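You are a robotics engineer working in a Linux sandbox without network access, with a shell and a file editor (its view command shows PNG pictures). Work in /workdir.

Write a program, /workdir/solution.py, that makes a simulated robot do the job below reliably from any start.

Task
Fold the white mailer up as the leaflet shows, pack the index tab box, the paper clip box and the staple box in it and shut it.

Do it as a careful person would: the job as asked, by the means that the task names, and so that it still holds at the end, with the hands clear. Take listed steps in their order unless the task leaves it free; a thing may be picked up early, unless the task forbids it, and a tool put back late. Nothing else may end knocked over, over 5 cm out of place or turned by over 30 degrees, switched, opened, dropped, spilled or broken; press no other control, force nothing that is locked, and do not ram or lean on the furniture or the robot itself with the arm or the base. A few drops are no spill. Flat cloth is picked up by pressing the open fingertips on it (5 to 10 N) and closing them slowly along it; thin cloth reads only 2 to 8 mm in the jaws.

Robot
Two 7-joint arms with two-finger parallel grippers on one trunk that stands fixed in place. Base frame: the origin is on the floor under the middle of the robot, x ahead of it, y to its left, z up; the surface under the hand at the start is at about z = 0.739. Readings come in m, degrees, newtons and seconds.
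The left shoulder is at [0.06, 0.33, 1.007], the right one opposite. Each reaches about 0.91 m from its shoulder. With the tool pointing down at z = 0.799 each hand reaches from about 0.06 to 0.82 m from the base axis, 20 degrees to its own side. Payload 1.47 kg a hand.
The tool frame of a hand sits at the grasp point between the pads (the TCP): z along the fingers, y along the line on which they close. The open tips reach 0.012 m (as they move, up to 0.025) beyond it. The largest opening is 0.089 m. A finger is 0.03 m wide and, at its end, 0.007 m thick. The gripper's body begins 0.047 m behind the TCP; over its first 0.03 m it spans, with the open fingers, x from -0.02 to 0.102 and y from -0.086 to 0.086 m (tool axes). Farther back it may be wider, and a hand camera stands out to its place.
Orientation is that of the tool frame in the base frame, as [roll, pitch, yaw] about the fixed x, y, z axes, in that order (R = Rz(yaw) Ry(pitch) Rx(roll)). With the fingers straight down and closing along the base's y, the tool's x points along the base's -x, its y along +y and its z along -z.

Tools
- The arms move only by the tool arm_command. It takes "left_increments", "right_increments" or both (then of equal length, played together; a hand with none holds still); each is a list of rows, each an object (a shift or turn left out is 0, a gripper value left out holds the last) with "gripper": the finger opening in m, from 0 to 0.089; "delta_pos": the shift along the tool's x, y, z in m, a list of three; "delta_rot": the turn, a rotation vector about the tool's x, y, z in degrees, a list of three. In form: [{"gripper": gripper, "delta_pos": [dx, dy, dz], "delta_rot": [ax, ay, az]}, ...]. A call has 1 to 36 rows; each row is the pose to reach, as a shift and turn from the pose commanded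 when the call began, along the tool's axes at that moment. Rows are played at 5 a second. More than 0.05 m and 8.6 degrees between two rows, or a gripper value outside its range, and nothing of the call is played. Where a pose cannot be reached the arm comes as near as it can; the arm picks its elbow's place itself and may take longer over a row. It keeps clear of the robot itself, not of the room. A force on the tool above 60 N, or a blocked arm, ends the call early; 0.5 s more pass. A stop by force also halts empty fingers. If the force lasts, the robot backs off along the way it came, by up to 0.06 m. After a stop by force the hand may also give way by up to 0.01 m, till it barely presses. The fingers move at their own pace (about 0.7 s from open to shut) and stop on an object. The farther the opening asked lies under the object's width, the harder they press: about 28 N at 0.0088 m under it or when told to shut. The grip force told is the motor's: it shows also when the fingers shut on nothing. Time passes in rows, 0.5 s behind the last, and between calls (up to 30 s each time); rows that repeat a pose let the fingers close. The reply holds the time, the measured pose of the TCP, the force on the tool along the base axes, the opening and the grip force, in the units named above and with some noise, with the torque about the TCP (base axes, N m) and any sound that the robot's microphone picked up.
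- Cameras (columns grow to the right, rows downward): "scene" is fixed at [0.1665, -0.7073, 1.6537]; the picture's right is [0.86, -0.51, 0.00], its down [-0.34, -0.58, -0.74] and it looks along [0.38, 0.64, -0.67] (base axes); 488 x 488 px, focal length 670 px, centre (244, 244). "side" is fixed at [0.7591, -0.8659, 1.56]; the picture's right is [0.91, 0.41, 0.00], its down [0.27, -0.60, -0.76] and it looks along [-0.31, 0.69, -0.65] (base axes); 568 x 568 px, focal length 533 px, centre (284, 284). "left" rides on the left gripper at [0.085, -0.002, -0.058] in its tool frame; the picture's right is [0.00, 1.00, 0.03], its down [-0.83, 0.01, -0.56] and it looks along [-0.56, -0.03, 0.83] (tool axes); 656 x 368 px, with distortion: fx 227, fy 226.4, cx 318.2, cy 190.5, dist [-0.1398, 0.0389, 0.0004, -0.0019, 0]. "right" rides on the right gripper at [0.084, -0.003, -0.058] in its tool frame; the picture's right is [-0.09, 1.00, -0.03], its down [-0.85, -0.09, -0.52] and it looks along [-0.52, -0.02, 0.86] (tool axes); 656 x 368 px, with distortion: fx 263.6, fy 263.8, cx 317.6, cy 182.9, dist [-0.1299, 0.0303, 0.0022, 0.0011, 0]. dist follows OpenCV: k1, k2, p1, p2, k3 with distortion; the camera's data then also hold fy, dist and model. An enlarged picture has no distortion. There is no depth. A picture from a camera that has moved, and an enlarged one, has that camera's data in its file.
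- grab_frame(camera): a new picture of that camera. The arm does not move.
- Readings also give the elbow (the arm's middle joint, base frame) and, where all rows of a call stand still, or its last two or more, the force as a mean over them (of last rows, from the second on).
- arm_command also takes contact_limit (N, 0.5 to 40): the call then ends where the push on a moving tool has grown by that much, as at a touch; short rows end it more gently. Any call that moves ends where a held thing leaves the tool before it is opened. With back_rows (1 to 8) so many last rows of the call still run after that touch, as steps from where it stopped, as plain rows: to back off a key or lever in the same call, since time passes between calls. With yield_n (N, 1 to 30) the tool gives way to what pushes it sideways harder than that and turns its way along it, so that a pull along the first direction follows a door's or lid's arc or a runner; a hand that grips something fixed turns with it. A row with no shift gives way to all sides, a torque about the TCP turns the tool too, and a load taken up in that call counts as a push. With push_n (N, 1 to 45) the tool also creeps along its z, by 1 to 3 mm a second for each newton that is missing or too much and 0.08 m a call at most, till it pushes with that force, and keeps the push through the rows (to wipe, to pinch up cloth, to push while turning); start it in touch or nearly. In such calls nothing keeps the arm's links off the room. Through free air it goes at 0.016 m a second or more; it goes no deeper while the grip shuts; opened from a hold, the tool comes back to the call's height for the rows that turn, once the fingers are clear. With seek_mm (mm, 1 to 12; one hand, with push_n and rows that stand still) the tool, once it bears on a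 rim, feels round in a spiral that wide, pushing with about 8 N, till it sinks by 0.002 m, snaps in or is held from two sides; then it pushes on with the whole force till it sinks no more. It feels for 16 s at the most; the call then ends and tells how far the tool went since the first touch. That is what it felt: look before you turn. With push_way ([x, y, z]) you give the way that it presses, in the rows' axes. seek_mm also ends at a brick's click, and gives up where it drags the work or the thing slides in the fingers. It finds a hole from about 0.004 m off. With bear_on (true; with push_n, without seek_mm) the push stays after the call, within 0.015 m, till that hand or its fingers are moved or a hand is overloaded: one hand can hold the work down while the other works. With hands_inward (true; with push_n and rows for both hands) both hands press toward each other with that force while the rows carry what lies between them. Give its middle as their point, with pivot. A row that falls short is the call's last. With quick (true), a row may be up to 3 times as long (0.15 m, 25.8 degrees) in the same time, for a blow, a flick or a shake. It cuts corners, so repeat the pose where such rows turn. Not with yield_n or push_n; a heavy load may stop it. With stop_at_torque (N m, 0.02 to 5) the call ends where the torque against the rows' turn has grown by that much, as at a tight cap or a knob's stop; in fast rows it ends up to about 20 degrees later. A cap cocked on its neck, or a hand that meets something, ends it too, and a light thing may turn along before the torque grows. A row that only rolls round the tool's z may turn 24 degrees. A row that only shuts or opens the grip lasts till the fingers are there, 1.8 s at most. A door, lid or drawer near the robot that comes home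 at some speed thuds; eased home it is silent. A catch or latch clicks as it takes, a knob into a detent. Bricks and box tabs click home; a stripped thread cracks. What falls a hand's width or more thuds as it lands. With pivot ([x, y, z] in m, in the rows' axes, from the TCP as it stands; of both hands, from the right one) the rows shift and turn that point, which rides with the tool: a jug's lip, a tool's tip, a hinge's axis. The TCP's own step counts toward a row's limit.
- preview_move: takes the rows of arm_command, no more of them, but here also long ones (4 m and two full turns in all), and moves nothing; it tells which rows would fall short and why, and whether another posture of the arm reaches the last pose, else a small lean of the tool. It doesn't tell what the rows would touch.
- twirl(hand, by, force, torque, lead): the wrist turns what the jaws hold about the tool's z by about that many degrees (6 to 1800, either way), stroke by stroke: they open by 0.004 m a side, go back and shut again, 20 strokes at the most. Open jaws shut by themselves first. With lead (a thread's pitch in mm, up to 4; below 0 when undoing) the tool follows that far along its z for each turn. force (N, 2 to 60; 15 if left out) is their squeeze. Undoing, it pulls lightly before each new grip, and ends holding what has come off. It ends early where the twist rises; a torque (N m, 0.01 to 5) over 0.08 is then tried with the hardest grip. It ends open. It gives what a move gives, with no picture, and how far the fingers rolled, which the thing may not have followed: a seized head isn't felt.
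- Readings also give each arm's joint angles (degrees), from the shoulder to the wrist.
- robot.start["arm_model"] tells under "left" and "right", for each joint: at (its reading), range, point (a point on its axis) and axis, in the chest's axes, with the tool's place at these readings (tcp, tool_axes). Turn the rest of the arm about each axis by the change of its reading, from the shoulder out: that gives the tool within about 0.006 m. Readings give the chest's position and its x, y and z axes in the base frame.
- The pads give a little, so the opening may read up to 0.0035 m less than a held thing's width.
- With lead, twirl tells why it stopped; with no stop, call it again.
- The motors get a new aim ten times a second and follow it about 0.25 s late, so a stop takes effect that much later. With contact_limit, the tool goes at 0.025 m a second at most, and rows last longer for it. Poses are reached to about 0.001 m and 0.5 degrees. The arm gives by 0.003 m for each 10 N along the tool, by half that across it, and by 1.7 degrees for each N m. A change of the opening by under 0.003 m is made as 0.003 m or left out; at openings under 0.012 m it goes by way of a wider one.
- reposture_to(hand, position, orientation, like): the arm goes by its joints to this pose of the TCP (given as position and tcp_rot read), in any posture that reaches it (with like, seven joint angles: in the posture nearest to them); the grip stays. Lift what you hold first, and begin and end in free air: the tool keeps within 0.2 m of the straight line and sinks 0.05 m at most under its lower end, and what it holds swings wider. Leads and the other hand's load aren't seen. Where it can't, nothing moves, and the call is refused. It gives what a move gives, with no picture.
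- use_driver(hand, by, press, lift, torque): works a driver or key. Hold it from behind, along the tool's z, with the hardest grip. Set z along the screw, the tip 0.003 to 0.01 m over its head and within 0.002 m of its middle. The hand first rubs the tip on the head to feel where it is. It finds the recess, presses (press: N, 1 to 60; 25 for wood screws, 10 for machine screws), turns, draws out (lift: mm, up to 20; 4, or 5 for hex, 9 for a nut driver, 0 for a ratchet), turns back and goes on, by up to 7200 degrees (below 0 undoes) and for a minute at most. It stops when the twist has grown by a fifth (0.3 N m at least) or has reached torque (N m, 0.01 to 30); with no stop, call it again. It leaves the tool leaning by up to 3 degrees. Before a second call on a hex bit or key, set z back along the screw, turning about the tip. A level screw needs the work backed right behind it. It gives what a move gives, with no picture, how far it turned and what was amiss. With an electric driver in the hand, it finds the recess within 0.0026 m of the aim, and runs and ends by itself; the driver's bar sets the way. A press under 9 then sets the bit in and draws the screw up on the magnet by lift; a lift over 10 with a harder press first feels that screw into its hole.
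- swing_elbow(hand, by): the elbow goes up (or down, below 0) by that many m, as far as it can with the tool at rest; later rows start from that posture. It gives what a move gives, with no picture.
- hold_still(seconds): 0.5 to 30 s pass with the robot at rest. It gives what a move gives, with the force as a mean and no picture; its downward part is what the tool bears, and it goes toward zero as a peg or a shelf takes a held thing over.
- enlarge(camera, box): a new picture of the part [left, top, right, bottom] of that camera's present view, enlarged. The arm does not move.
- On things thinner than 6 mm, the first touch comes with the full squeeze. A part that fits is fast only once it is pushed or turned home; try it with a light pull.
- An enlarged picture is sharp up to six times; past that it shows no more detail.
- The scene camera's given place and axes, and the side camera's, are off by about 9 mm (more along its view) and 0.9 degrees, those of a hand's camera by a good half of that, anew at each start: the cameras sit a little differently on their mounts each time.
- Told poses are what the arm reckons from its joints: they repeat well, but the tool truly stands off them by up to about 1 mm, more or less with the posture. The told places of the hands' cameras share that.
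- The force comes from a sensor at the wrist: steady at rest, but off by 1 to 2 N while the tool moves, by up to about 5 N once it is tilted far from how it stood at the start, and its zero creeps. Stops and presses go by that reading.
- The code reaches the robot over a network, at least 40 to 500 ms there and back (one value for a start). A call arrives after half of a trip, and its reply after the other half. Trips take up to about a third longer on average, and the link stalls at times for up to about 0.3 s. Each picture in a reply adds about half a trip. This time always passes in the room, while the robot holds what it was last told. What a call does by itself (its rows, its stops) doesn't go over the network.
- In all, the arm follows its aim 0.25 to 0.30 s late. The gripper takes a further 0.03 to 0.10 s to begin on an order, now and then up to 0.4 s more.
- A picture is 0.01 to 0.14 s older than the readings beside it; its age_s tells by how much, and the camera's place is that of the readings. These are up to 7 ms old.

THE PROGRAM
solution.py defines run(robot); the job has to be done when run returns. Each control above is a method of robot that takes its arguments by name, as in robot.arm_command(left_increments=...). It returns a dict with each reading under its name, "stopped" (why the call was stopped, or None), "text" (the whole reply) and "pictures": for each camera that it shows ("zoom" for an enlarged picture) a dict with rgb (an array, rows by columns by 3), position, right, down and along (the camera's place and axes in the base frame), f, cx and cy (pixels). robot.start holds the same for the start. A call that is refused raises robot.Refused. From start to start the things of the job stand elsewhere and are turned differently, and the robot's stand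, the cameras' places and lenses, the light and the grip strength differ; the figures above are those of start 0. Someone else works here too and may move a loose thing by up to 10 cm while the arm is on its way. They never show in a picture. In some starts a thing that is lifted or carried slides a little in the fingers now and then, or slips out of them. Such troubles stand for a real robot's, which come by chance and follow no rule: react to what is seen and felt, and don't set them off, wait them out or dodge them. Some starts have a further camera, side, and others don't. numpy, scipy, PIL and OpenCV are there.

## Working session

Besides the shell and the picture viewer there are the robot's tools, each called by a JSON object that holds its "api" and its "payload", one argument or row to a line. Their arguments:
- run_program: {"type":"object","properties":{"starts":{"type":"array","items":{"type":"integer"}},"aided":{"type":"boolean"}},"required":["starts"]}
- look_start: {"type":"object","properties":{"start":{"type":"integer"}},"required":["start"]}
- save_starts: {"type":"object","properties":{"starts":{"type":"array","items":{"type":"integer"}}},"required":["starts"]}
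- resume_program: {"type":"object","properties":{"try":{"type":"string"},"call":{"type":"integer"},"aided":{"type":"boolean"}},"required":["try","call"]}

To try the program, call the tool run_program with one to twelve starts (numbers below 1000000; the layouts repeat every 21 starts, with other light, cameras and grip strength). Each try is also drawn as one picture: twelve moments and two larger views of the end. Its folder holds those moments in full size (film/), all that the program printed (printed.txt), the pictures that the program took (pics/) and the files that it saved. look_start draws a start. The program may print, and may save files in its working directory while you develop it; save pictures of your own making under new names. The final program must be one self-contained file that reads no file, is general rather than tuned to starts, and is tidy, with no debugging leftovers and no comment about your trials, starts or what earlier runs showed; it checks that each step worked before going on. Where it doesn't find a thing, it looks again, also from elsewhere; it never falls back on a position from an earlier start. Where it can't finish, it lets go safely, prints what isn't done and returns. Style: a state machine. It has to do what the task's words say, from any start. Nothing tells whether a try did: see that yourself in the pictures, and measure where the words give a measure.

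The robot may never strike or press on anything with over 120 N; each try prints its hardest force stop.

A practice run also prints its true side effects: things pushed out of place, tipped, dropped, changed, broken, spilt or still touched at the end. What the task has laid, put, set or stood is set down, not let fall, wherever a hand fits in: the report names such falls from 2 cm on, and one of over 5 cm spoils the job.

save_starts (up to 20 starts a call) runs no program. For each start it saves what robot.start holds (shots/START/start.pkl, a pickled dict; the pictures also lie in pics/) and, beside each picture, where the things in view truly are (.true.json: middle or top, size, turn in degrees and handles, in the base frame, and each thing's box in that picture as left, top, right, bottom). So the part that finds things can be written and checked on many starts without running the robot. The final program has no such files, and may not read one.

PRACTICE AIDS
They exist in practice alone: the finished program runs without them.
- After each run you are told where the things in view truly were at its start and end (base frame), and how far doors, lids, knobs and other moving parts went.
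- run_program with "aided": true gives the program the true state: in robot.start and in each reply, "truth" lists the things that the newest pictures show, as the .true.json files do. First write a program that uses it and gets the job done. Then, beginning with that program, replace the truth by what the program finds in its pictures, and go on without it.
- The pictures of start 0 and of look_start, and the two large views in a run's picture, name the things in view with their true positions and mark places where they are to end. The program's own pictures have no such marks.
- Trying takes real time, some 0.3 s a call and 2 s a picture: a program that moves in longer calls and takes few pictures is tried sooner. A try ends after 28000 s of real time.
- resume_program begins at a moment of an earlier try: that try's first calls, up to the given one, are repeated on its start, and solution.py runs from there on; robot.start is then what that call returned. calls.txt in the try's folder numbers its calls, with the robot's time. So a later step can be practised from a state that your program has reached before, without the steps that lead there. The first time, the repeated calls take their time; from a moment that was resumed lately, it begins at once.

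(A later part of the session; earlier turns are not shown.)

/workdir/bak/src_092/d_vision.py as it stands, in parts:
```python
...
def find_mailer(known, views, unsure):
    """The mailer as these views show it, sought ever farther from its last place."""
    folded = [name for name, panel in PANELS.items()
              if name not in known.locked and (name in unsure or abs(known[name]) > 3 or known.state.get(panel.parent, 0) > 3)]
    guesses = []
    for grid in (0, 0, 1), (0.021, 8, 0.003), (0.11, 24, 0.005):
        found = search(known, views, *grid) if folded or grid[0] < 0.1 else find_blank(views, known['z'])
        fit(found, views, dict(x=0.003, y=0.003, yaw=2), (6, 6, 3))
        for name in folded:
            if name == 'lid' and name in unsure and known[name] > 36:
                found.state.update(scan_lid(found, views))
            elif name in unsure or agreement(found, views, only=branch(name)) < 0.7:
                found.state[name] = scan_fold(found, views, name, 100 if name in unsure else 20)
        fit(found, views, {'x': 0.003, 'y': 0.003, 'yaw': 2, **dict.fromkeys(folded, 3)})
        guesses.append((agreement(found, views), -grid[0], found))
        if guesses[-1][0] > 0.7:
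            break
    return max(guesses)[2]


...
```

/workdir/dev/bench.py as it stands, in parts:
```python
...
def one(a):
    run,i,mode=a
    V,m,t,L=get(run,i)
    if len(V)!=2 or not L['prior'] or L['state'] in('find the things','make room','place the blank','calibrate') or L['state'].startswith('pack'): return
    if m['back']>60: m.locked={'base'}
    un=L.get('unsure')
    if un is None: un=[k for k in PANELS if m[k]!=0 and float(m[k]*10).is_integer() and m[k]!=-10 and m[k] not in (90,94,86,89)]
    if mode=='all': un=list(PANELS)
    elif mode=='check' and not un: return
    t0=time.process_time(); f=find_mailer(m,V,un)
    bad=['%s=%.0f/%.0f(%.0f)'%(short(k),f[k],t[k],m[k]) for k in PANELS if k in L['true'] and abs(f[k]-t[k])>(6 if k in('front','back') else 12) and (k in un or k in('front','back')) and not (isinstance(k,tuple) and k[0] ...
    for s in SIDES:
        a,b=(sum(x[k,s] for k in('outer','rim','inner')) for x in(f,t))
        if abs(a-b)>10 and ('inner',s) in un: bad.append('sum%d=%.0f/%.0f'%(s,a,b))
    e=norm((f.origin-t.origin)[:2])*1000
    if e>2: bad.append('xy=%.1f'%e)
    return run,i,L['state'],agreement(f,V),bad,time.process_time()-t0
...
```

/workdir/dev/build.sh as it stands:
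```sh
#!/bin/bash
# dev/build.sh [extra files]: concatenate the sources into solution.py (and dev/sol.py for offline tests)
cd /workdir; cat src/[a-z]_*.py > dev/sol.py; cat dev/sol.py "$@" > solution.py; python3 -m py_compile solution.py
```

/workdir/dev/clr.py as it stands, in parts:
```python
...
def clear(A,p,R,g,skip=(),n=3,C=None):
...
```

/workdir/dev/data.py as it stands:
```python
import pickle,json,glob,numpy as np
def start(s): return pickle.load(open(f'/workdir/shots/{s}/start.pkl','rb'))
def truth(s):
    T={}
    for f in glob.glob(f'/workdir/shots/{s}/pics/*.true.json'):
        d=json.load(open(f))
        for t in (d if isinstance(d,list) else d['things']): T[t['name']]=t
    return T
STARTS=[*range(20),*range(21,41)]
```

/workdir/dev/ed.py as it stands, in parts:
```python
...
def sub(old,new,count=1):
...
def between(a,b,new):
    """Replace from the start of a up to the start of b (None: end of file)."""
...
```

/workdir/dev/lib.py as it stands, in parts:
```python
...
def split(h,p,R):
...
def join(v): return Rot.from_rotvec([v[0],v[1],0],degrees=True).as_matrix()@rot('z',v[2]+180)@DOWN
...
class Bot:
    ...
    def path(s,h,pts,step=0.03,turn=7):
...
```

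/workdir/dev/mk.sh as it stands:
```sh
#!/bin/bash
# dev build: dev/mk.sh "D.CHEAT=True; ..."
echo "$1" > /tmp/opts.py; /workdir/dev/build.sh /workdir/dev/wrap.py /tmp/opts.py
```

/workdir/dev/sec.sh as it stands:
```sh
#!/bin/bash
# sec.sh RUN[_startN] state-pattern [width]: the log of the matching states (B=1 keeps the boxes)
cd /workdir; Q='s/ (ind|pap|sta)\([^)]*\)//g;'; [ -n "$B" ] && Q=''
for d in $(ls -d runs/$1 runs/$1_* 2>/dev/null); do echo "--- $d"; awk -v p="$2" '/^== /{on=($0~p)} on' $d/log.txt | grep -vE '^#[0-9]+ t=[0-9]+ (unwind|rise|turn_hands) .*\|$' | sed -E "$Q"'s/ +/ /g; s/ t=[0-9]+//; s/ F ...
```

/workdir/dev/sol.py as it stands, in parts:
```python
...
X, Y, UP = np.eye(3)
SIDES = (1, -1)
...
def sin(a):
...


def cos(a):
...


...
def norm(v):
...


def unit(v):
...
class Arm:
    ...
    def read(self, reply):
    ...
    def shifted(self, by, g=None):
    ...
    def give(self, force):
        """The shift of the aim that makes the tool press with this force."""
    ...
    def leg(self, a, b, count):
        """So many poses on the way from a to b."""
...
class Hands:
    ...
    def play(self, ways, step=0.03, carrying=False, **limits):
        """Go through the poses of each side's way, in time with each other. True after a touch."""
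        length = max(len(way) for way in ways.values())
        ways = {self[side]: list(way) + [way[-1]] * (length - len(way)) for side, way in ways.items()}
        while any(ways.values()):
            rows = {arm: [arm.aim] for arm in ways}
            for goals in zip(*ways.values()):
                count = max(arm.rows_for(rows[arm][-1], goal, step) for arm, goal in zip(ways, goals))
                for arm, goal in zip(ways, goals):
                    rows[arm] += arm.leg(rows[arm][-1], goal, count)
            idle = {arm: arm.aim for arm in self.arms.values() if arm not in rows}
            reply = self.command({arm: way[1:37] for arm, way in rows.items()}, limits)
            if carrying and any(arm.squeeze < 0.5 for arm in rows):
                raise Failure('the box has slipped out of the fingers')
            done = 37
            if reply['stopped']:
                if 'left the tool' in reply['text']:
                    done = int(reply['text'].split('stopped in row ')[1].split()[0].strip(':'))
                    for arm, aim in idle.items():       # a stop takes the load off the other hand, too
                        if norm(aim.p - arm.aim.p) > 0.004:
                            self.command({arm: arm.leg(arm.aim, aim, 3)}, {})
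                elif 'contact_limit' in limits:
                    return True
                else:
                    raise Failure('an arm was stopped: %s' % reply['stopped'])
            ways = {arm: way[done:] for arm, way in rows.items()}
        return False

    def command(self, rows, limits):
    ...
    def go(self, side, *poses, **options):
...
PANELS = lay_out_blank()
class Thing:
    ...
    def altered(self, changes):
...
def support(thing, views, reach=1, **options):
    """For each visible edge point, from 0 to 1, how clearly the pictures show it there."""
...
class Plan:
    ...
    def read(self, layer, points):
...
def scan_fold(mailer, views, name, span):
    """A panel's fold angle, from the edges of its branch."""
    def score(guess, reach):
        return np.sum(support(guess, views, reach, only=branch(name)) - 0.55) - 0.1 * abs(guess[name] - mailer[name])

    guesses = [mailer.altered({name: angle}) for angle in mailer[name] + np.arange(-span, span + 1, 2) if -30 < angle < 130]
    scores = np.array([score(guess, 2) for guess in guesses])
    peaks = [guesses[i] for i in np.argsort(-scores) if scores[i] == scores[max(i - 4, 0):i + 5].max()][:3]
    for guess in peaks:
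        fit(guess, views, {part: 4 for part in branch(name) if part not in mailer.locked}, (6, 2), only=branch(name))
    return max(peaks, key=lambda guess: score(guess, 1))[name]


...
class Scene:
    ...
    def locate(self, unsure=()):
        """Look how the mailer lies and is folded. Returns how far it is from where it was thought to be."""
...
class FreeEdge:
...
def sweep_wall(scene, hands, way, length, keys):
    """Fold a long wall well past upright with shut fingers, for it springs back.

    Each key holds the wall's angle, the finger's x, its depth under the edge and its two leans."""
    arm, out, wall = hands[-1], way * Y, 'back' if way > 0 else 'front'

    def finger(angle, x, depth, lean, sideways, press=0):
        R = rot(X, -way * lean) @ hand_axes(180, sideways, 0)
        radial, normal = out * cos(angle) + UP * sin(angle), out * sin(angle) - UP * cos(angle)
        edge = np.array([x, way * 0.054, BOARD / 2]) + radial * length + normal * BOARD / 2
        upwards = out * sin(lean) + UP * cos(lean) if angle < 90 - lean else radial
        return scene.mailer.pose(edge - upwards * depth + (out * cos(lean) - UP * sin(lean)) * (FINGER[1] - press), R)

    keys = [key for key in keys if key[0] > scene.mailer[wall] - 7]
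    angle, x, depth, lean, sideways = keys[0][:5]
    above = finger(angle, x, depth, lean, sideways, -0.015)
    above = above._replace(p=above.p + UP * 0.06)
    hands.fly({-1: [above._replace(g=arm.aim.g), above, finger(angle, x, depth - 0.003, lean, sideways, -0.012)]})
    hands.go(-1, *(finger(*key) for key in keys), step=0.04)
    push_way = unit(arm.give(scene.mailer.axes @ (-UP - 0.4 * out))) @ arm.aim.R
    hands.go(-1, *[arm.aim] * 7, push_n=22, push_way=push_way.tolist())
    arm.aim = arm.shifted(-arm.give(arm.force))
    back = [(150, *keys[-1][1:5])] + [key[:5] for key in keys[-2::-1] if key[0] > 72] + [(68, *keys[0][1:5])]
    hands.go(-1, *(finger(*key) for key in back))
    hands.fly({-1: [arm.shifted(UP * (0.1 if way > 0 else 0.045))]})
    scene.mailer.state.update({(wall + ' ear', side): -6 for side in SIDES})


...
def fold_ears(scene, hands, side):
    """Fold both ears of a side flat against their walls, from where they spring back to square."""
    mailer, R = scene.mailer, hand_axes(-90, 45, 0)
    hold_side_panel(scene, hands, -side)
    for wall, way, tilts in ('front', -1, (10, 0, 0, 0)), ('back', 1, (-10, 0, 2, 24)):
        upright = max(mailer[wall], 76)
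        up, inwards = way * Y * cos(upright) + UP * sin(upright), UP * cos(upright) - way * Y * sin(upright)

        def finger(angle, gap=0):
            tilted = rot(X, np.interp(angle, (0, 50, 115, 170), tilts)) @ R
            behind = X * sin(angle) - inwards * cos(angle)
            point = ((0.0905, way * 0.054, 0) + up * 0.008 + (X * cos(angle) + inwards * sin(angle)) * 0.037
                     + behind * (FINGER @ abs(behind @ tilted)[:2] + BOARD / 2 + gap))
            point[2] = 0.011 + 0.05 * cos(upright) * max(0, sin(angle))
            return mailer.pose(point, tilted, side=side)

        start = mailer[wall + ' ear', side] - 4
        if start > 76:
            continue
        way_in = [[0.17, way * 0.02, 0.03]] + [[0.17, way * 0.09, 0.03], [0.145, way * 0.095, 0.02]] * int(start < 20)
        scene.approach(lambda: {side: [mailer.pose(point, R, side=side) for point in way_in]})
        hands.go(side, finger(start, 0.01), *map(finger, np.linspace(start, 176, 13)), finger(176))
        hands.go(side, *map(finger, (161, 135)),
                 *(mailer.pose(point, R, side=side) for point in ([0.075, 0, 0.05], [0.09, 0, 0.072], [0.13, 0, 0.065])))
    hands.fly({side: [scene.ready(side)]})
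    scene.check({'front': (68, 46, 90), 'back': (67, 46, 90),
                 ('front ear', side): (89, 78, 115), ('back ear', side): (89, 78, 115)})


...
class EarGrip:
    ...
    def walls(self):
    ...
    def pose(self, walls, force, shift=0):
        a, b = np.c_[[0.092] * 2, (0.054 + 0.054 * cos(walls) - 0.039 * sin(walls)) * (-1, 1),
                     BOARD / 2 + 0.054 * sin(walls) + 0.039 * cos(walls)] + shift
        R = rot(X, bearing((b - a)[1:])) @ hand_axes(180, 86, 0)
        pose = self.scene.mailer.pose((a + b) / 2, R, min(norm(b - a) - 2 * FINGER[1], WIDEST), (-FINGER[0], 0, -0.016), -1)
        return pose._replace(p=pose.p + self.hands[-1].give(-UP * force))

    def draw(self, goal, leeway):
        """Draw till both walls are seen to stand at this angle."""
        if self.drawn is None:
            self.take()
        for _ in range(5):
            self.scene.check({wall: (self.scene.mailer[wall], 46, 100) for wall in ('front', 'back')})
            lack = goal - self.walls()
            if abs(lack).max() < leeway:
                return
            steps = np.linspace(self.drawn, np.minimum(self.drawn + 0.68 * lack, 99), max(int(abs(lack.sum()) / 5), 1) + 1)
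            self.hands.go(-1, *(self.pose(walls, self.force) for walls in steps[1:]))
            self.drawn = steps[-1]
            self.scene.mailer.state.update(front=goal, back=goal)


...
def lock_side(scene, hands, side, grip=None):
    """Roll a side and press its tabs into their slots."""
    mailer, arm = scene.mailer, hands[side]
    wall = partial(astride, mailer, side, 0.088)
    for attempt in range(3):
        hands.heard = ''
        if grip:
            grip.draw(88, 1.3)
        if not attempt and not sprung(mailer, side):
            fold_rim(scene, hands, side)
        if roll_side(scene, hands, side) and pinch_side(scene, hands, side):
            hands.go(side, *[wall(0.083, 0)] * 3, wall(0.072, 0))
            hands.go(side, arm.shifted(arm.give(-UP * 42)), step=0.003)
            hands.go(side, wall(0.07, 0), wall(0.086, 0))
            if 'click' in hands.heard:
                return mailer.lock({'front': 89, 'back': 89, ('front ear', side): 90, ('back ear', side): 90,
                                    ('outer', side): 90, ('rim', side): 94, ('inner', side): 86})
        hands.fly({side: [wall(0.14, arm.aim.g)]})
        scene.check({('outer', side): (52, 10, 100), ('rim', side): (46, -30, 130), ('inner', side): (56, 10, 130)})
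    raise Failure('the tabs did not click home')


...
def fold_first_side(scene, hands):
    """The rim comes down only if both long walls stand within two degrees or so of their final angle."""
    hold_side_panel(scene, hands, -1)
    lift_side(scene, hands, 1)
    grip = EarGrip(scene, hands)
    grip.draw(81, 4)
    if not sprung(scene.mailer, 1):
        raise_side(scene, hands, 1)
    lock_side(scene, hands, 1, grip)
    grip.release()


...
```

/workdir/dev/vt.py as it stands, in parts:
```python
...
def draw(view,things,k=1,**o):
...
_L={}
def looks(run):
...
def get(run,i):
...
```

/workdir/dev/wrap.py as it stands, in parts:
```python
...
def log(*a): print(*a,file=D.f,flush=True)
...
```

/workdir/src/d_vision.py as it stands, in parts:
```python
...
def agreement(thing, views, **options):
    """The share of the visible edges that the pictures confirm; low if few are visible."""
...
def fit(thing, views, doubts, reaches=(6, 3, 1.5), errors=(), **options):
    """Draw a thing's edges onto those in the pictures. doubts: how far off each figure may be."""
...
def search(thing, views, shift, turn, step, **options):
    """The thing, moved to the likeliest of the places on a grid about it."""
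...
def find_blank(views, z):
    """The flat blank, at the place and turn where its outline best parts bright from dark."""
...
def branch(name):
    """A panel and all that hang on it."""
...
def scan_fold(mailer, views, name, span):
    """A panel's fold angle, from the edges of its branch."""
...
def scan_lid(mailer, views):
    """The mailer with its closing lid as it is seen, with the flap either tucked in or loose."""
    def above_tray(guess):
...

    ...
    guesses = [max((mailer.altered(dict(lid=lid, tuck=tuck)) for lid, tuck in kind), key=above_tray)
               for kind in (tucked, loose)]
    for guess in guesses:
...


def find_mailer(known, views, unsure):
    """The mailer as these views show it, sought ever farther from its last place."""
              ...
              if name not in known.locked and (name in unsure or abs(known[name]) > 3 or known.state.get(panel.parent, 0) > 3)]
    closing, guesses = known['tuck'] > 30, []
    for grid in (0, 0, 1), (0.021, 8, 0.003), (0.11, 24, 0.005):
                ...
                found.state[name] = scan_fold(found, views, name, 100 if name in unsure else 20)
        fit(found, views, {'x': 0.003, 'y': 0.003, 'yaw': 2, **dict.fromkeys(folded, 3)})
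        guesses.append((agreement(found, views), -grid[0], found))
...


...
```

```bash
cd /workdir && cat > /tmp/e1.py <<'EOF'
from ed import *
sub('''    """The mailer with its closing lid as it is seen, with the flap either tucked in or loose."""''',
'''    """The mailer with its closing lid as it is seen: as expected, shut, or ajar with the flap tucked in or loose."""''')
sub('''               for kind in (tucked, loose)]''','''               for kind in ([(mailer['lid'], mailer['tuck'])], [(91, 88)], tucked, loose)]''')
between("    closing, guesses = known['tuck'] > 30, []","        fit(found, views, {'x': 0.003",'''    closing, guesses = branch('lid') if known['tuck'] > 30 else [], []
    steady = [name for name in PANELS if name not in closing]
    for grid in (0, 0, 1), (0.021, 8, 0.003), (0.11, 24, 0.005):
        found = search(known, views, *grid, only=steady) if folded or grid[0] < 0.1 else find_blank(views, known['z'])
        fit(found, views, dict(x=0.003, y=0.003, yaw=2), (6, 6, 3), only=steady)
        for name in folded:
            if name in unsure or agreement(found, views, only=branch(name)) < 0.7:
                if name in steady:
                    found.state[name] = scan_fold(found, views, name, 100 if name in unsure else 20)
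                elif name == 'lid':
                    found = scan_lid(found, views)
''')
EOF
cat dev/ed.py; dev/py /tmp/e1.py; sed -n '/^def scan_lid/,/^def sureness/p' src/d_vision.py
cat > dev/lidbench.py <<'EOF'
from vt import *
import glob,os,multiprocessing as mp
def one(a):
    run,i=a; V,m,t,L=get(run,i); m.locked=set(L.get('locked') or ())
    t0=time.process_time(); f=find_mailer(m,V,L['unsure'])
    e=norm((f.origin-t.origin)[:2])*1000; a=agreement(f,V)
    bad=abs(f['lid']-t['lid'])>4 or abs(f['tuck']-t['tuck'])>8 or e>2.5 or a<.64
    return bad,time.process_time()-t0,'%s %d %s lid %.0f/%.0f(%.0f) tuck %.0f/%.0f(%.0f) e=%.1f a=%.2f'%(run,i,L['state'][:9],f['lid'],t['lid'],m['lid'],f['tuck'],t['tuck'],m['tuck'],e,a)
if __name__=='__main__':
    cv2.setNumThreads(1); R=[]
    for d in sorted(sum((glob.glob('runs/%s*'%r) for r in sys.argv[1:]),[])):
        run=os.path.basename(d); I=[i for i,L in enumerate(looks(run)) if L['prior'] and L['prior']['tuck']>30 and len(L['views'])==2][:7]
        with mp.Pool(2) as p: R+=p.map(one,[(run,i) for i in I],1)
        sys.modules['vt']._L.clear()
    print(*[r[2] for r in R if r[0]],sep='\n'); print(len(R),'looks, cpu',np.mean([r[1] for r in R]),max(r[1] for r in R))
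EOF
```

```text
import glob
def sub(old,new,count=1):
    hit=[f for f in glob.glob('/workdir/src/*.py')+['/workdir/dev/wrap.py'] if old in open(f).read()]
    assert len(hit)==1,(hit,old)
    s=open(hit[0]).read(); assert count==0 or s.count(old)==count,(s.count(old),old)
    open(hit[0],'w').write(s.replace(old,new))
def between(a,b,new):
    """Replace from the start of a up to the start of b (None: end of file)."""
    hit=[f for f in glob.glob('/workdir/src/*.py') if a in open(f).read()]
    assert len(hit)==1,(hit,a)
    s=open(hit[0]).read(); assert s.count(a)==1,a; i=s.index(a); j=s.index(b,i+1) if b else len(s)
    open(hit[0],'w').write(s[:i]+new+s[j:])
def scan_lid(mailer, views):
    """The mailer with its closing lid as it is seen: as expected, shut, or ajar with the flap tucked in or loose."""
    def above_tray(guess):
        return sum(np.sum(belief(t.profile(1.5)[1].max(axis=1))[t.points[:, 2] > mailer['z'] + 0.073] - 0.63)
                   for t in trace(guess, views, only=branch('lid')))

    tucked = [(lid, np.interp(lid, (64, 81, 91), (106, 97, 88))) for lid in range(90, 56, -2)]
    loose = product(range(10, 76, 2), (0, *range(34, 78, 6)))
    guesses = [max((mailer.altered(dict(lid=lid, tuck=tuck)) for lid, tuck in kind), key=above_tray)
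               for kind in ([(mailer['lid'], mailer['tuck'])], [(91, 88)], tucked, loose)]
    for guess in guesses:
        fit(guess, views, dict(x=0.002, y=0.002, yaw=1, lid=3, tuck=3))
    return max(guesses, key=lambda guess: np.sum(support(guess, views) - 0.6))


def find_mailer(known, views, unsure):
    """The mailer as these views show it, sought ever farther from its last place."""
    folded = [name for name, panel in PANELS.items()
              if name not in known.locked and (name in unsure or abs(known[name]) > 3 or known.state.get(panel.parent, 0) > 3)]
    closing, guesses = branch('lid') if known['tuck'] > 30 else [], []
    steady = [name for name in PANELS if name not in closing]
    for grid in (0, 0, 1), (0.021, 8, 0.003), (0.11, 24, 0.005):
        found = search(known, views, *grid, only=steady) if folded or grid[0] < 0.1 else find_blank(views, known['z'])
        fit(found, views, dict(x=0.003, y=0.003, yaw=2), (6, 6, 3), only=steady)
        for name in folded:
            if name in unsure or agreement(found, views, only=branch(name)) < 0.7:
                if name in steady:
                    found.state[name] = scan_fold(found, views, name, 100 if name in unsure else 20)
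                elif name == 'lid':
                    found = scan_lid(found, views)
        fit(found, views, {'x': 0.003, 'y': 0.003, 'yaw': 2, **dict.fromkeys(folded, 3)})
        guesses.append((agreement(found, views), -grid[0], found))
        if guesses[-1][0] > 0.7:
            break
    return max(guesses)[2]


def sureness(box, views, mailer):
```

```bash
cd /workdir && dev/build.sh && timeout 560 dev/py dev/lidbench.py 100 096
```

```text
096_start75 93 tuck the  lid 77/44(48) tuck 98/114(110) e=1.5 a=0.72
096_start76 75 press the lid 91/91(90) tuck 89/88(90) e=3.3 a=0.83
096_start77 66 tuck the  lid 84/52(48) tuck 94/107(110) e=1.3 a=0.80
096_start78 86 press the lid 91/91(90) tuck 88/88(90) e=3.7 a=0.83
100_start147 68 press the lid 90/91(90) tuck 90/88(90) e=2.6 a=0.85
100_start149 75 press the lid 92/91(90) tuck 89/88(90) e=3.0 a=0.87
100_start152 69 tuck the  lid 84/50(48) tuck 95/108(110) e=1.3 a=0.80
100_start157 77 tuck the  lid 85/53(48) tuck 92/106(110) e=2.0 a=0.76
100_start165 76 tuck the  lid 84/51(48) tuck 94/109(110) e=2.3 a=0.84
100_start166 78 tuck the  lid 81/49(48) tuck 96/112(110) e=2.6 a=0.82
65 looks, cpu 2.1735325745692307 6.451517294
```

```bash
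cd /workdir && cat > /tmp/e1.py <<'EOF'
from ed import *
sub("def scan_lid(mailer, views):","def scan_lid(mailer, views, span):")
between("    guesses = [max((mailer.altered(dict(lid=lid","    return max(guesses, key=lambda guess: np.sum(support",'''    guesses = []
    for kind in [(mailer['lid'], mailer['tuck'])], [(91, 88)], tucked, loose:
        near = [mailer.altered(dict(lid=lid, tuck=tuck)) for lid, tuck in kind if abs(lid - mailer['lid']) < span]
        if near:
            guesses.append(max(near, key=above_tray))
            fit(guesses[-1], views, dict(x=0.002, y=0.002, yaw=1, lid=3, tuck=3))
''')
sub("found = scan_lid(found, views)","found = scan_lid(found, views, 100 if name in unsure else 9)")
EOF
dev/py /tmp/e1.py; dev/build.sh && timeout 560 dev/py dev/lidbench.py 100 096 092 095
```

```text
092_start64 71 tuck the  lid 50/51(48) tuck 109/109(110) e=3.0 a=0.78
092_start64 72 tuck the  lid 83/83(80) tuck 94/96(98) e=2.8 a=0.88
092_start64 73 press the lid 91/91(90) tuck 89/88(90) e=2.6 a=0.88
095_start67 4 tuck the  lid 46/45(42) tuck 72/75(72) e=2.9 a=0.66
095_start67 5 tuck the  lid 54/55(48) tuck -0/113(110) e=1.8 a=0.67
095_start67 6 tuck the  lid 92/82(80) tuck 88/97(98) e=1.2 a=0.84
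096_start75 93 tuck the  lid 49/44(48) tuck 112/114(110) e=0.8 a=0.66
096_start76 75 press the lid 91/91(90) tuck 89/88(90) e=3.3 a=0.83
096_start78 86 press the lid 91/91(90) tuck 88/88(90) e=3.7 a=0.83
100_start147 68 press the lid 90/91(90) tuck 90/88(90) e=2.6 a=0.85
100_start149 75 press the lid 92/91(90) tuck 89/88(90) e=3.0 a=0.87
100_start152 73 tuck the  lid 64/91(61) tuck 105/88(107) e=0.6 a=0.69
100_start166 78 tuck the  lid 49/49(48) tuck 111/112(110) e=2.7 a=0.77
109 looks, cpu 1.3844290807339446 6.600865849
```

```bash
cd /workdir && cat > /tmp/w.py <<'EOF'
import glob,pickle,re
for f in sorted(glob.glob('runs/*/looks.pkl')):
    if int(f[5:8]) not in (86,92,96,100): continue
    LL=pickle.load(open(f,'rb')); log=open(f[:-9]+'log.txt').read(); out=[]
    for i,L in enumerate(LL):
        if L['state']=='lock the first side' and L['prior'][('inner',1)]==100 and L['prior'][('rim',1)]==80 and L['true']:
            t=L['true']; n=L['n']
            near=[l for l in log.split('\n') if (m:=re.match(r'#(\d+) ',l)) and n-6<=int(m.group(1))<=n+3]
            out.append('f%.1f%s b%.1f%s r%.0f i%.0f %s'%(t['front'],'' if 'front' in L['fresh'] else '?',t['back'],'' if 'back' in L['fresh'] else '?',t['rim',1],t['inner',1],'CLICK' if any('click' in l for l in near) else 'no'))
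    print(f[5:-10],' | '.join(out))
EOF
python3 /tmp/w.py
```

```text
086_start107 f83.9? b82.7? r80 i99 CLICK
086_start110 f85.4? b82.5? r79 i100 CLICK
086_start136 f89.6? b82.2? r77 i102 CLICK
086_start137 f89.1? b83.5? r78 i102 CLICK
086_start142 f83.5? b82.4? r80 i99 CLICK
086_start144 f90.5? b86.0? r79 i100 CLICK
092_start63 f90.6? b82.5? r80 i99 CLICK
092_start64 f89.6? b82.7? r80 i100 CLICK
092_start66 f84.1? b84.5? r76 i104 CLICK
092_start67 f90.4? b82.6? r77 i102 CLICK
092_start69 f87.9? b82.4? r78 i102 CLICK
092_start70 f88.6? b81.7? r78 i101 CLICK
092_start71 f84.6? b83.1? r77 i102 CLICK
096_start72 f90.0? b82.4? r77 i102 CLICK
096_start75 f90.4? b82.3? r34 i27 no | f89.2? b89.6? r77 i102 CLICK
096_start76 f91.3? b84.7? r70 i107 no | f88.2? b87.8? r76 i103 CLICK
096_start77 f90.7? b84.9? r80 i100 CLICK
096_start78 f89.1? b84.9? r77 i102 CLICK
096_start80 f91.2? b85.5? r75 i104 CLICK
096_start82 f90.6? b73.7 r19 i72 no | f92.5? b65.4? r35 i43 no
100_start147 f88.5? b88.6? r79 i100 CLICK
100_start149 f76.9? b89.5? r79 i100 CLICK
100_start152 f90.1? b87.7? r80 i99 CLICK
100_start157 f91.3? b87.8? r57 i58 no | f88.6? b89.9? r79 i100 CLICK
100_start158 f90.9? b88.7? r69 i110 no | f88.6? b88.9? r78 i102 CLICK
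100_start163 f91.1? b87.4? r66 i74 no | f91.1? b87.4? r54 i57 no
100_start165 f91.3? b88.3? r56 i58 no | f89.3? b90.7? r78 i101 CLICK
100_start166 f91.2? b87.4? r78 i101 CLICK
```

```bash
cd /workdir && cat > /tmp/e1.py <<'EOF'
from ed import *
sub('''    hands.go(-1, *(finger(*key) for key in keys), step=0.04)
    push_way = unit(arm.give(scene.mailer.axes @ (-UP - 0.4 * out))) @ arm.aim.R
    hands.go(-1, *[arm.aim] * 7, push_n=22, push_way=push_way.tolist())
    arm.aim = arm.shifted(-arm.give(arm.force))
    back = [(150, *keys[-1][1:5])] + [key[:5] for key in keys[-2::-1] if key[0] > 72] + [(68, *keys[0][1:5])]
''','''    hands.go(-1, *(finger(*key) for key in keys), *[finger(154, *keys[-1][1:])] * 2, step=0.04)
    back = [key[:5] for key in keys[::-1] if key[0] > 72] + [(68, *keys[0][1:5])]
''')
sub("scene.mailer.state.update({(wall + ' ear', side): -6 for side in SIDES})","scene.mailer.state.update({(wall + ' ear', side): -4 for side in SIDES})")
sub("if -30 < angle < 130]","if least < angle < 130]")
sub('''    guesses = [mailer.altered({name: angle}) for angle in mailer[name]''','''    least = -60 if 'ear' in name[0] else -30
    guesses = [mailer.altered({name: angle}) for angle in mailer[name]''')
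sub('''        hands.go(side, finger(start, 0.01), *map(finger, np.linspace(start, 176, 13)), finger(176))
''','''        hands.go(side, finger(start, 0.01), *map(finger, np.linspace(start, 116, 9)))
        mailer.state[wall + ' ear', side] = 112
        scene.locate()
        hands.go(side, *map(finger, (131, 146, 161, 176, 176)))
''')
sub('''        a, b = np.c_[[0.092] * 2, (0.054 + 0.054 * cos(walls) - 0.039 * sin(walls)) * (-1, 1),
''','''        x = 0.086 + 0.018 * cos(walls.mean())          # leads the ears inwards, or they would buckle outwards
        a, b = np.c_[[x, x], (0.054 + 0.054 * cos(walls) - 0.039 * sin(walls)) * (-1, 1),
''')
sub('''        """Draw till both walls are seen to stand at this angle."""''','''        """Draw till the front and the back wall are seen to stand at these angles."""''')
sub("            self.scene.mailer.state.update(front=goal, back=goal)","            self.scene.mailer.state.update(front=goal[0], back=goal[1])")
sub("grip.draw(88, 1.3)","grip.draw((86.7, 87.7), 1.3)")
sub("grip.draw(81, 4)","grip.draw((80, 81), 4)")
sub('''                            self.command({arm: arm.leg(arm.aim, aim, 3)}, {})''','''                            self.command({arm: arm.leg(arm.aim, aim, 4)[:3]}, {})''')
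EOF
dev/py /tmp/e1.py; dev/mk.sh "D.UNTIL='place the tray'; ATTEMPTS=3"
cat > /tmp/v.py <<'EOF'
from vt import *
for i in (26,32,36):
    V,m,t,L=get('100_start149',i); m.locked=set(L['locked']); f=find_mailer(m,V,L['unsure']); print(i,[(k,round(f[k]),round(t[k])) for k in L['unsure']])
EOF
dev/py /tmp/v.py; dev/sec.sh 100_start149 'pack the index' | head -50 | cut -c1-150 | grep -v pick_up
```

```text
26 [('front', 57, 82)]
32 [('front', 81, 81), ('back', 68, 69), (('front ear', -1), 89, -36), (('back ear', -1), 81, 81)]
36 [('front', 83, 80), ('back', 68, 69), (('front ear', 1), 87, -33), (('back ear', 1), 80, 80)]
--- runs/100_start149
== pack the index tab box call 402
#404 reach_for L(421.3 69.1 225.1)
#407 reach_for R(-327.0 -264.5 60.2) o67.9
 box55 index True 0.96 699 -330 750 err(-0.8 -0.6) -0.4 size -1.6 -0.2 0.0
#409 reach_for R(-328.2 -263.7 32.8) o67.9
#410 reach_for R(-327.4 -263.8 10.6) o67.9
 box56 index True 0.94 699 -330 750 err(-1.1 -0.7) -0.5 size -1.9 -0.4 0.0
!! FAILURE pack the index tab box : the box has slipped out of the fingers
#427 let_go L(421.4 69.0 324.8)
#428 let_go R(-327.5 -270.5 145.1) o69.9
#435 study L(209.6 -69.2 120.2) R(-210.5 -69.9 120.7)
 look57 0.77 err(-1.7 1.5 -0.2) front=89/80 fe+=90/-51 fe-=90/-51
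== pack the index tab box call 437
#439 reach_for L(420.5 69.9 226.2)
#442 reach_for R(-329.2 -263.3 60.1) o67.9
 box58 index True 0.96 699 -329 750 err(-1.0 -0.6) -0.6 size -1.7 -0.3 0.0
#444 reach_for R(-328.0 -263.6 31.7) o67.9
#445 reach_for R(-327.1 -264.5 11.0) o67.9
 box59 index True 0.94 699 -329 750 err(-0.9 -0.8) -0.6 size -2.2 -0.5 0.0
#460 lower_into_tray R(0.2 -130.9 83.4) o46.4/2
#461 lower_into_tray R(-0.3 -14.0 84.0) o46.4/2
```

```bash
cd /workdir && cat > /tmp/v.py <<'EOF'
from vt import *
import glob,os
A=[]
for d in sorted(glob.glob('runs/100*')+glob.glob('runs/096*')+glob.glob('runs/092*')):
    run=os.path.basename(d)
    for i,L in enumerate(looks(run)):
        if 'ears' in L['state'] and len(L['unsure'])==4:
            V,m,t,L=get(run,i); m.locked=set(L.get('locked') or ()); f=find_mailer(m,V,L['unsure'])
            for k in L['unsure'][2:]:
                s=support(f,V,only=[k]); A.append((round(s.mean(),2),len(s),run[4:],k[0][0],k[1],round(f[k]),round(t[k])))
    sys.modules['vt']._L.clear()
print(len(A),*sorted(A)[:12],sep='\n'); print(np.median([a[0] for a in A]))
EOF
timeout 570 dev/py /tmp/v.py
```

```text
88
(np.float64(0.46), 35, 'start149', 'f', 1, 87, -33)
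(np.float64(0.49), 49, 'start149', 'f', -1, 89, -36)
(np.float64(0.69), 52, 'start67', 'b', -1, 88, 88)
(np.float64(0.73), 48, 'start63', 'f', 1, 86, 90)
(np.float64(0.73), 50, 'start77', 'f', 1, 90, 90)
(np.float64(0.74), 52, 'start75', 'f', 1, 88, 89)
(np.float64(0.75), 19, 'start71', 'b', 1, 91, 89)
(np.float64(0.75), 71, 'start67', 'f', -1, 88, 89)
(np.float64(0.76), 22, 'start78', 'b', 1, 90, 92)
(np.float64(0.76), 68, 'start63', 'f', -1, 89, 90)
(np.float64(0.76), 69, 'start66', 'f', -1, 90, 90)
(np.float64(0.77), 8, 'start66', 'b', 1, 90, 90)
0.84
```

```bash
cd /workdir && cat > /tmp/e1.py <<'EOF'
from ed import *
sub("- 0.1 * abs(guess[name] - mailer[name])","- min(abs(guess[name] - mailer[name]), 70) / 10")
sub("name, 100 if name in unsure else 20)","name, 150 if name in unsure else 20)")
EOF
dev/py /tmp/e1.py; dev/mk.sh "D.UNTIL='place the tray'; ATTEMPTS=3"; sed -i "s/if m\['back'\]>60: m.locked={'base'}/m.locked=set(L.get('locked') or ({'base'} if m['back']>60 else ()))/" dev/bench.py; timeout 570 dev/py dev/bench.py check 100
```

```text
100_start147 68 press the lid home 0.85 xy=2.6
100_start149 20 lift the front wall 0.93 xy=2.3
100_start149 26 fold the front wall 0.74 front=57/82(78)
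100_start149 27 fold the front wall 0.76 front=58/82(57) fe+=-1/-19(-2) fe-=-2/-19(-3)
100_start149 40 lock the first side 0.67
100_start149 50 lock the other side 0.68 front=89/79(89) xy=2.6
100_start149 51 lock the other side 0.65 front=89/79(89)
100_start149 52 lock the other side 0.63 front=89/79(89)
100_start149 74 tuck the flap in 0.72 front=89/81(89)
100_start149 75 press the lid home 0.87 front=89/81(89) xy=3.0
100_start152 26 lift the back wall 0.86 xy=2.2
100_start152 29 fold the front wall 0.86 xy=2.2
100_start152 32 fold the first ears 0.88 xy=2.8
100_start152 40 lock the first side 0.76 xy=2.1
100_start152 44 lock the first side 0.77 front=89/80(88)
100_start152 49 lock the other side 0.82 xy=2.2
100_start152 50 lock the other side 0.83 xy=2.7
100_start152 78 press the lid home 0.71 lid=59/92(60) tuck=3/88(1)
100_start152 81 fold the tuck flap 0.72 lid=60/92(64) tuck=3/88(3)
100_start152 85 fold the tuck flap 0.72 lid=61/92(74) tuck=-1/88(-3)
100_start152 89 fold the tuck flap 0.71 lid=60/92(73) tuck=2/88(2)
100_start157 45 lock the first side 0.58 sum1=122/167
100_start157 58 lock the other side 0.77 sum-1=285/269
100_start158 44 lock the first side 0.78 front=87/81(88)
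100_start158 54 lock the other side 0.79 xy=2.7
100_start163 46 lock the first side 0.38 front=101/91(88) back=97/87(87) sum1=297/227 xy=13.6
100_start163 47 lock the first side 0.74 front=77/91(88) back=61/87(87) sum1=237/162
100_start163 50 lock the first side 0.49 front=109/80(77) back=127/64(61) xy=46.7
100_start163 51 lock the first side 0.76 fe+=101/89(96) sum1=236/162
100_start163 54 lock the first side 0.34 front=122/78(76) back=106/61(57) xy=20.1
100_start163 55 lock the first side 0.77 be+=70/84(76) sum1=236/162
100_start163 58 lock the first side 0.41 front=117/84(76) back=110/58(56) xy=16.3
100_start165 40 lock the first side 0.75 front=82/70(81)
100_start165 44 lock the first side 0.64 o+=90/52(90) sum1=274/165
100_start165 48 lock the first side 0.72 front=84/91(88)
100_start166 29 lift the back wall 0.87 xy=2.2
100_start166 34 lift the back wall 0.88 xy=2.7
100_start166 79 tuck the flap in 0.88 xy=2.1
181 looks 37 bad; cpu 2.33
```

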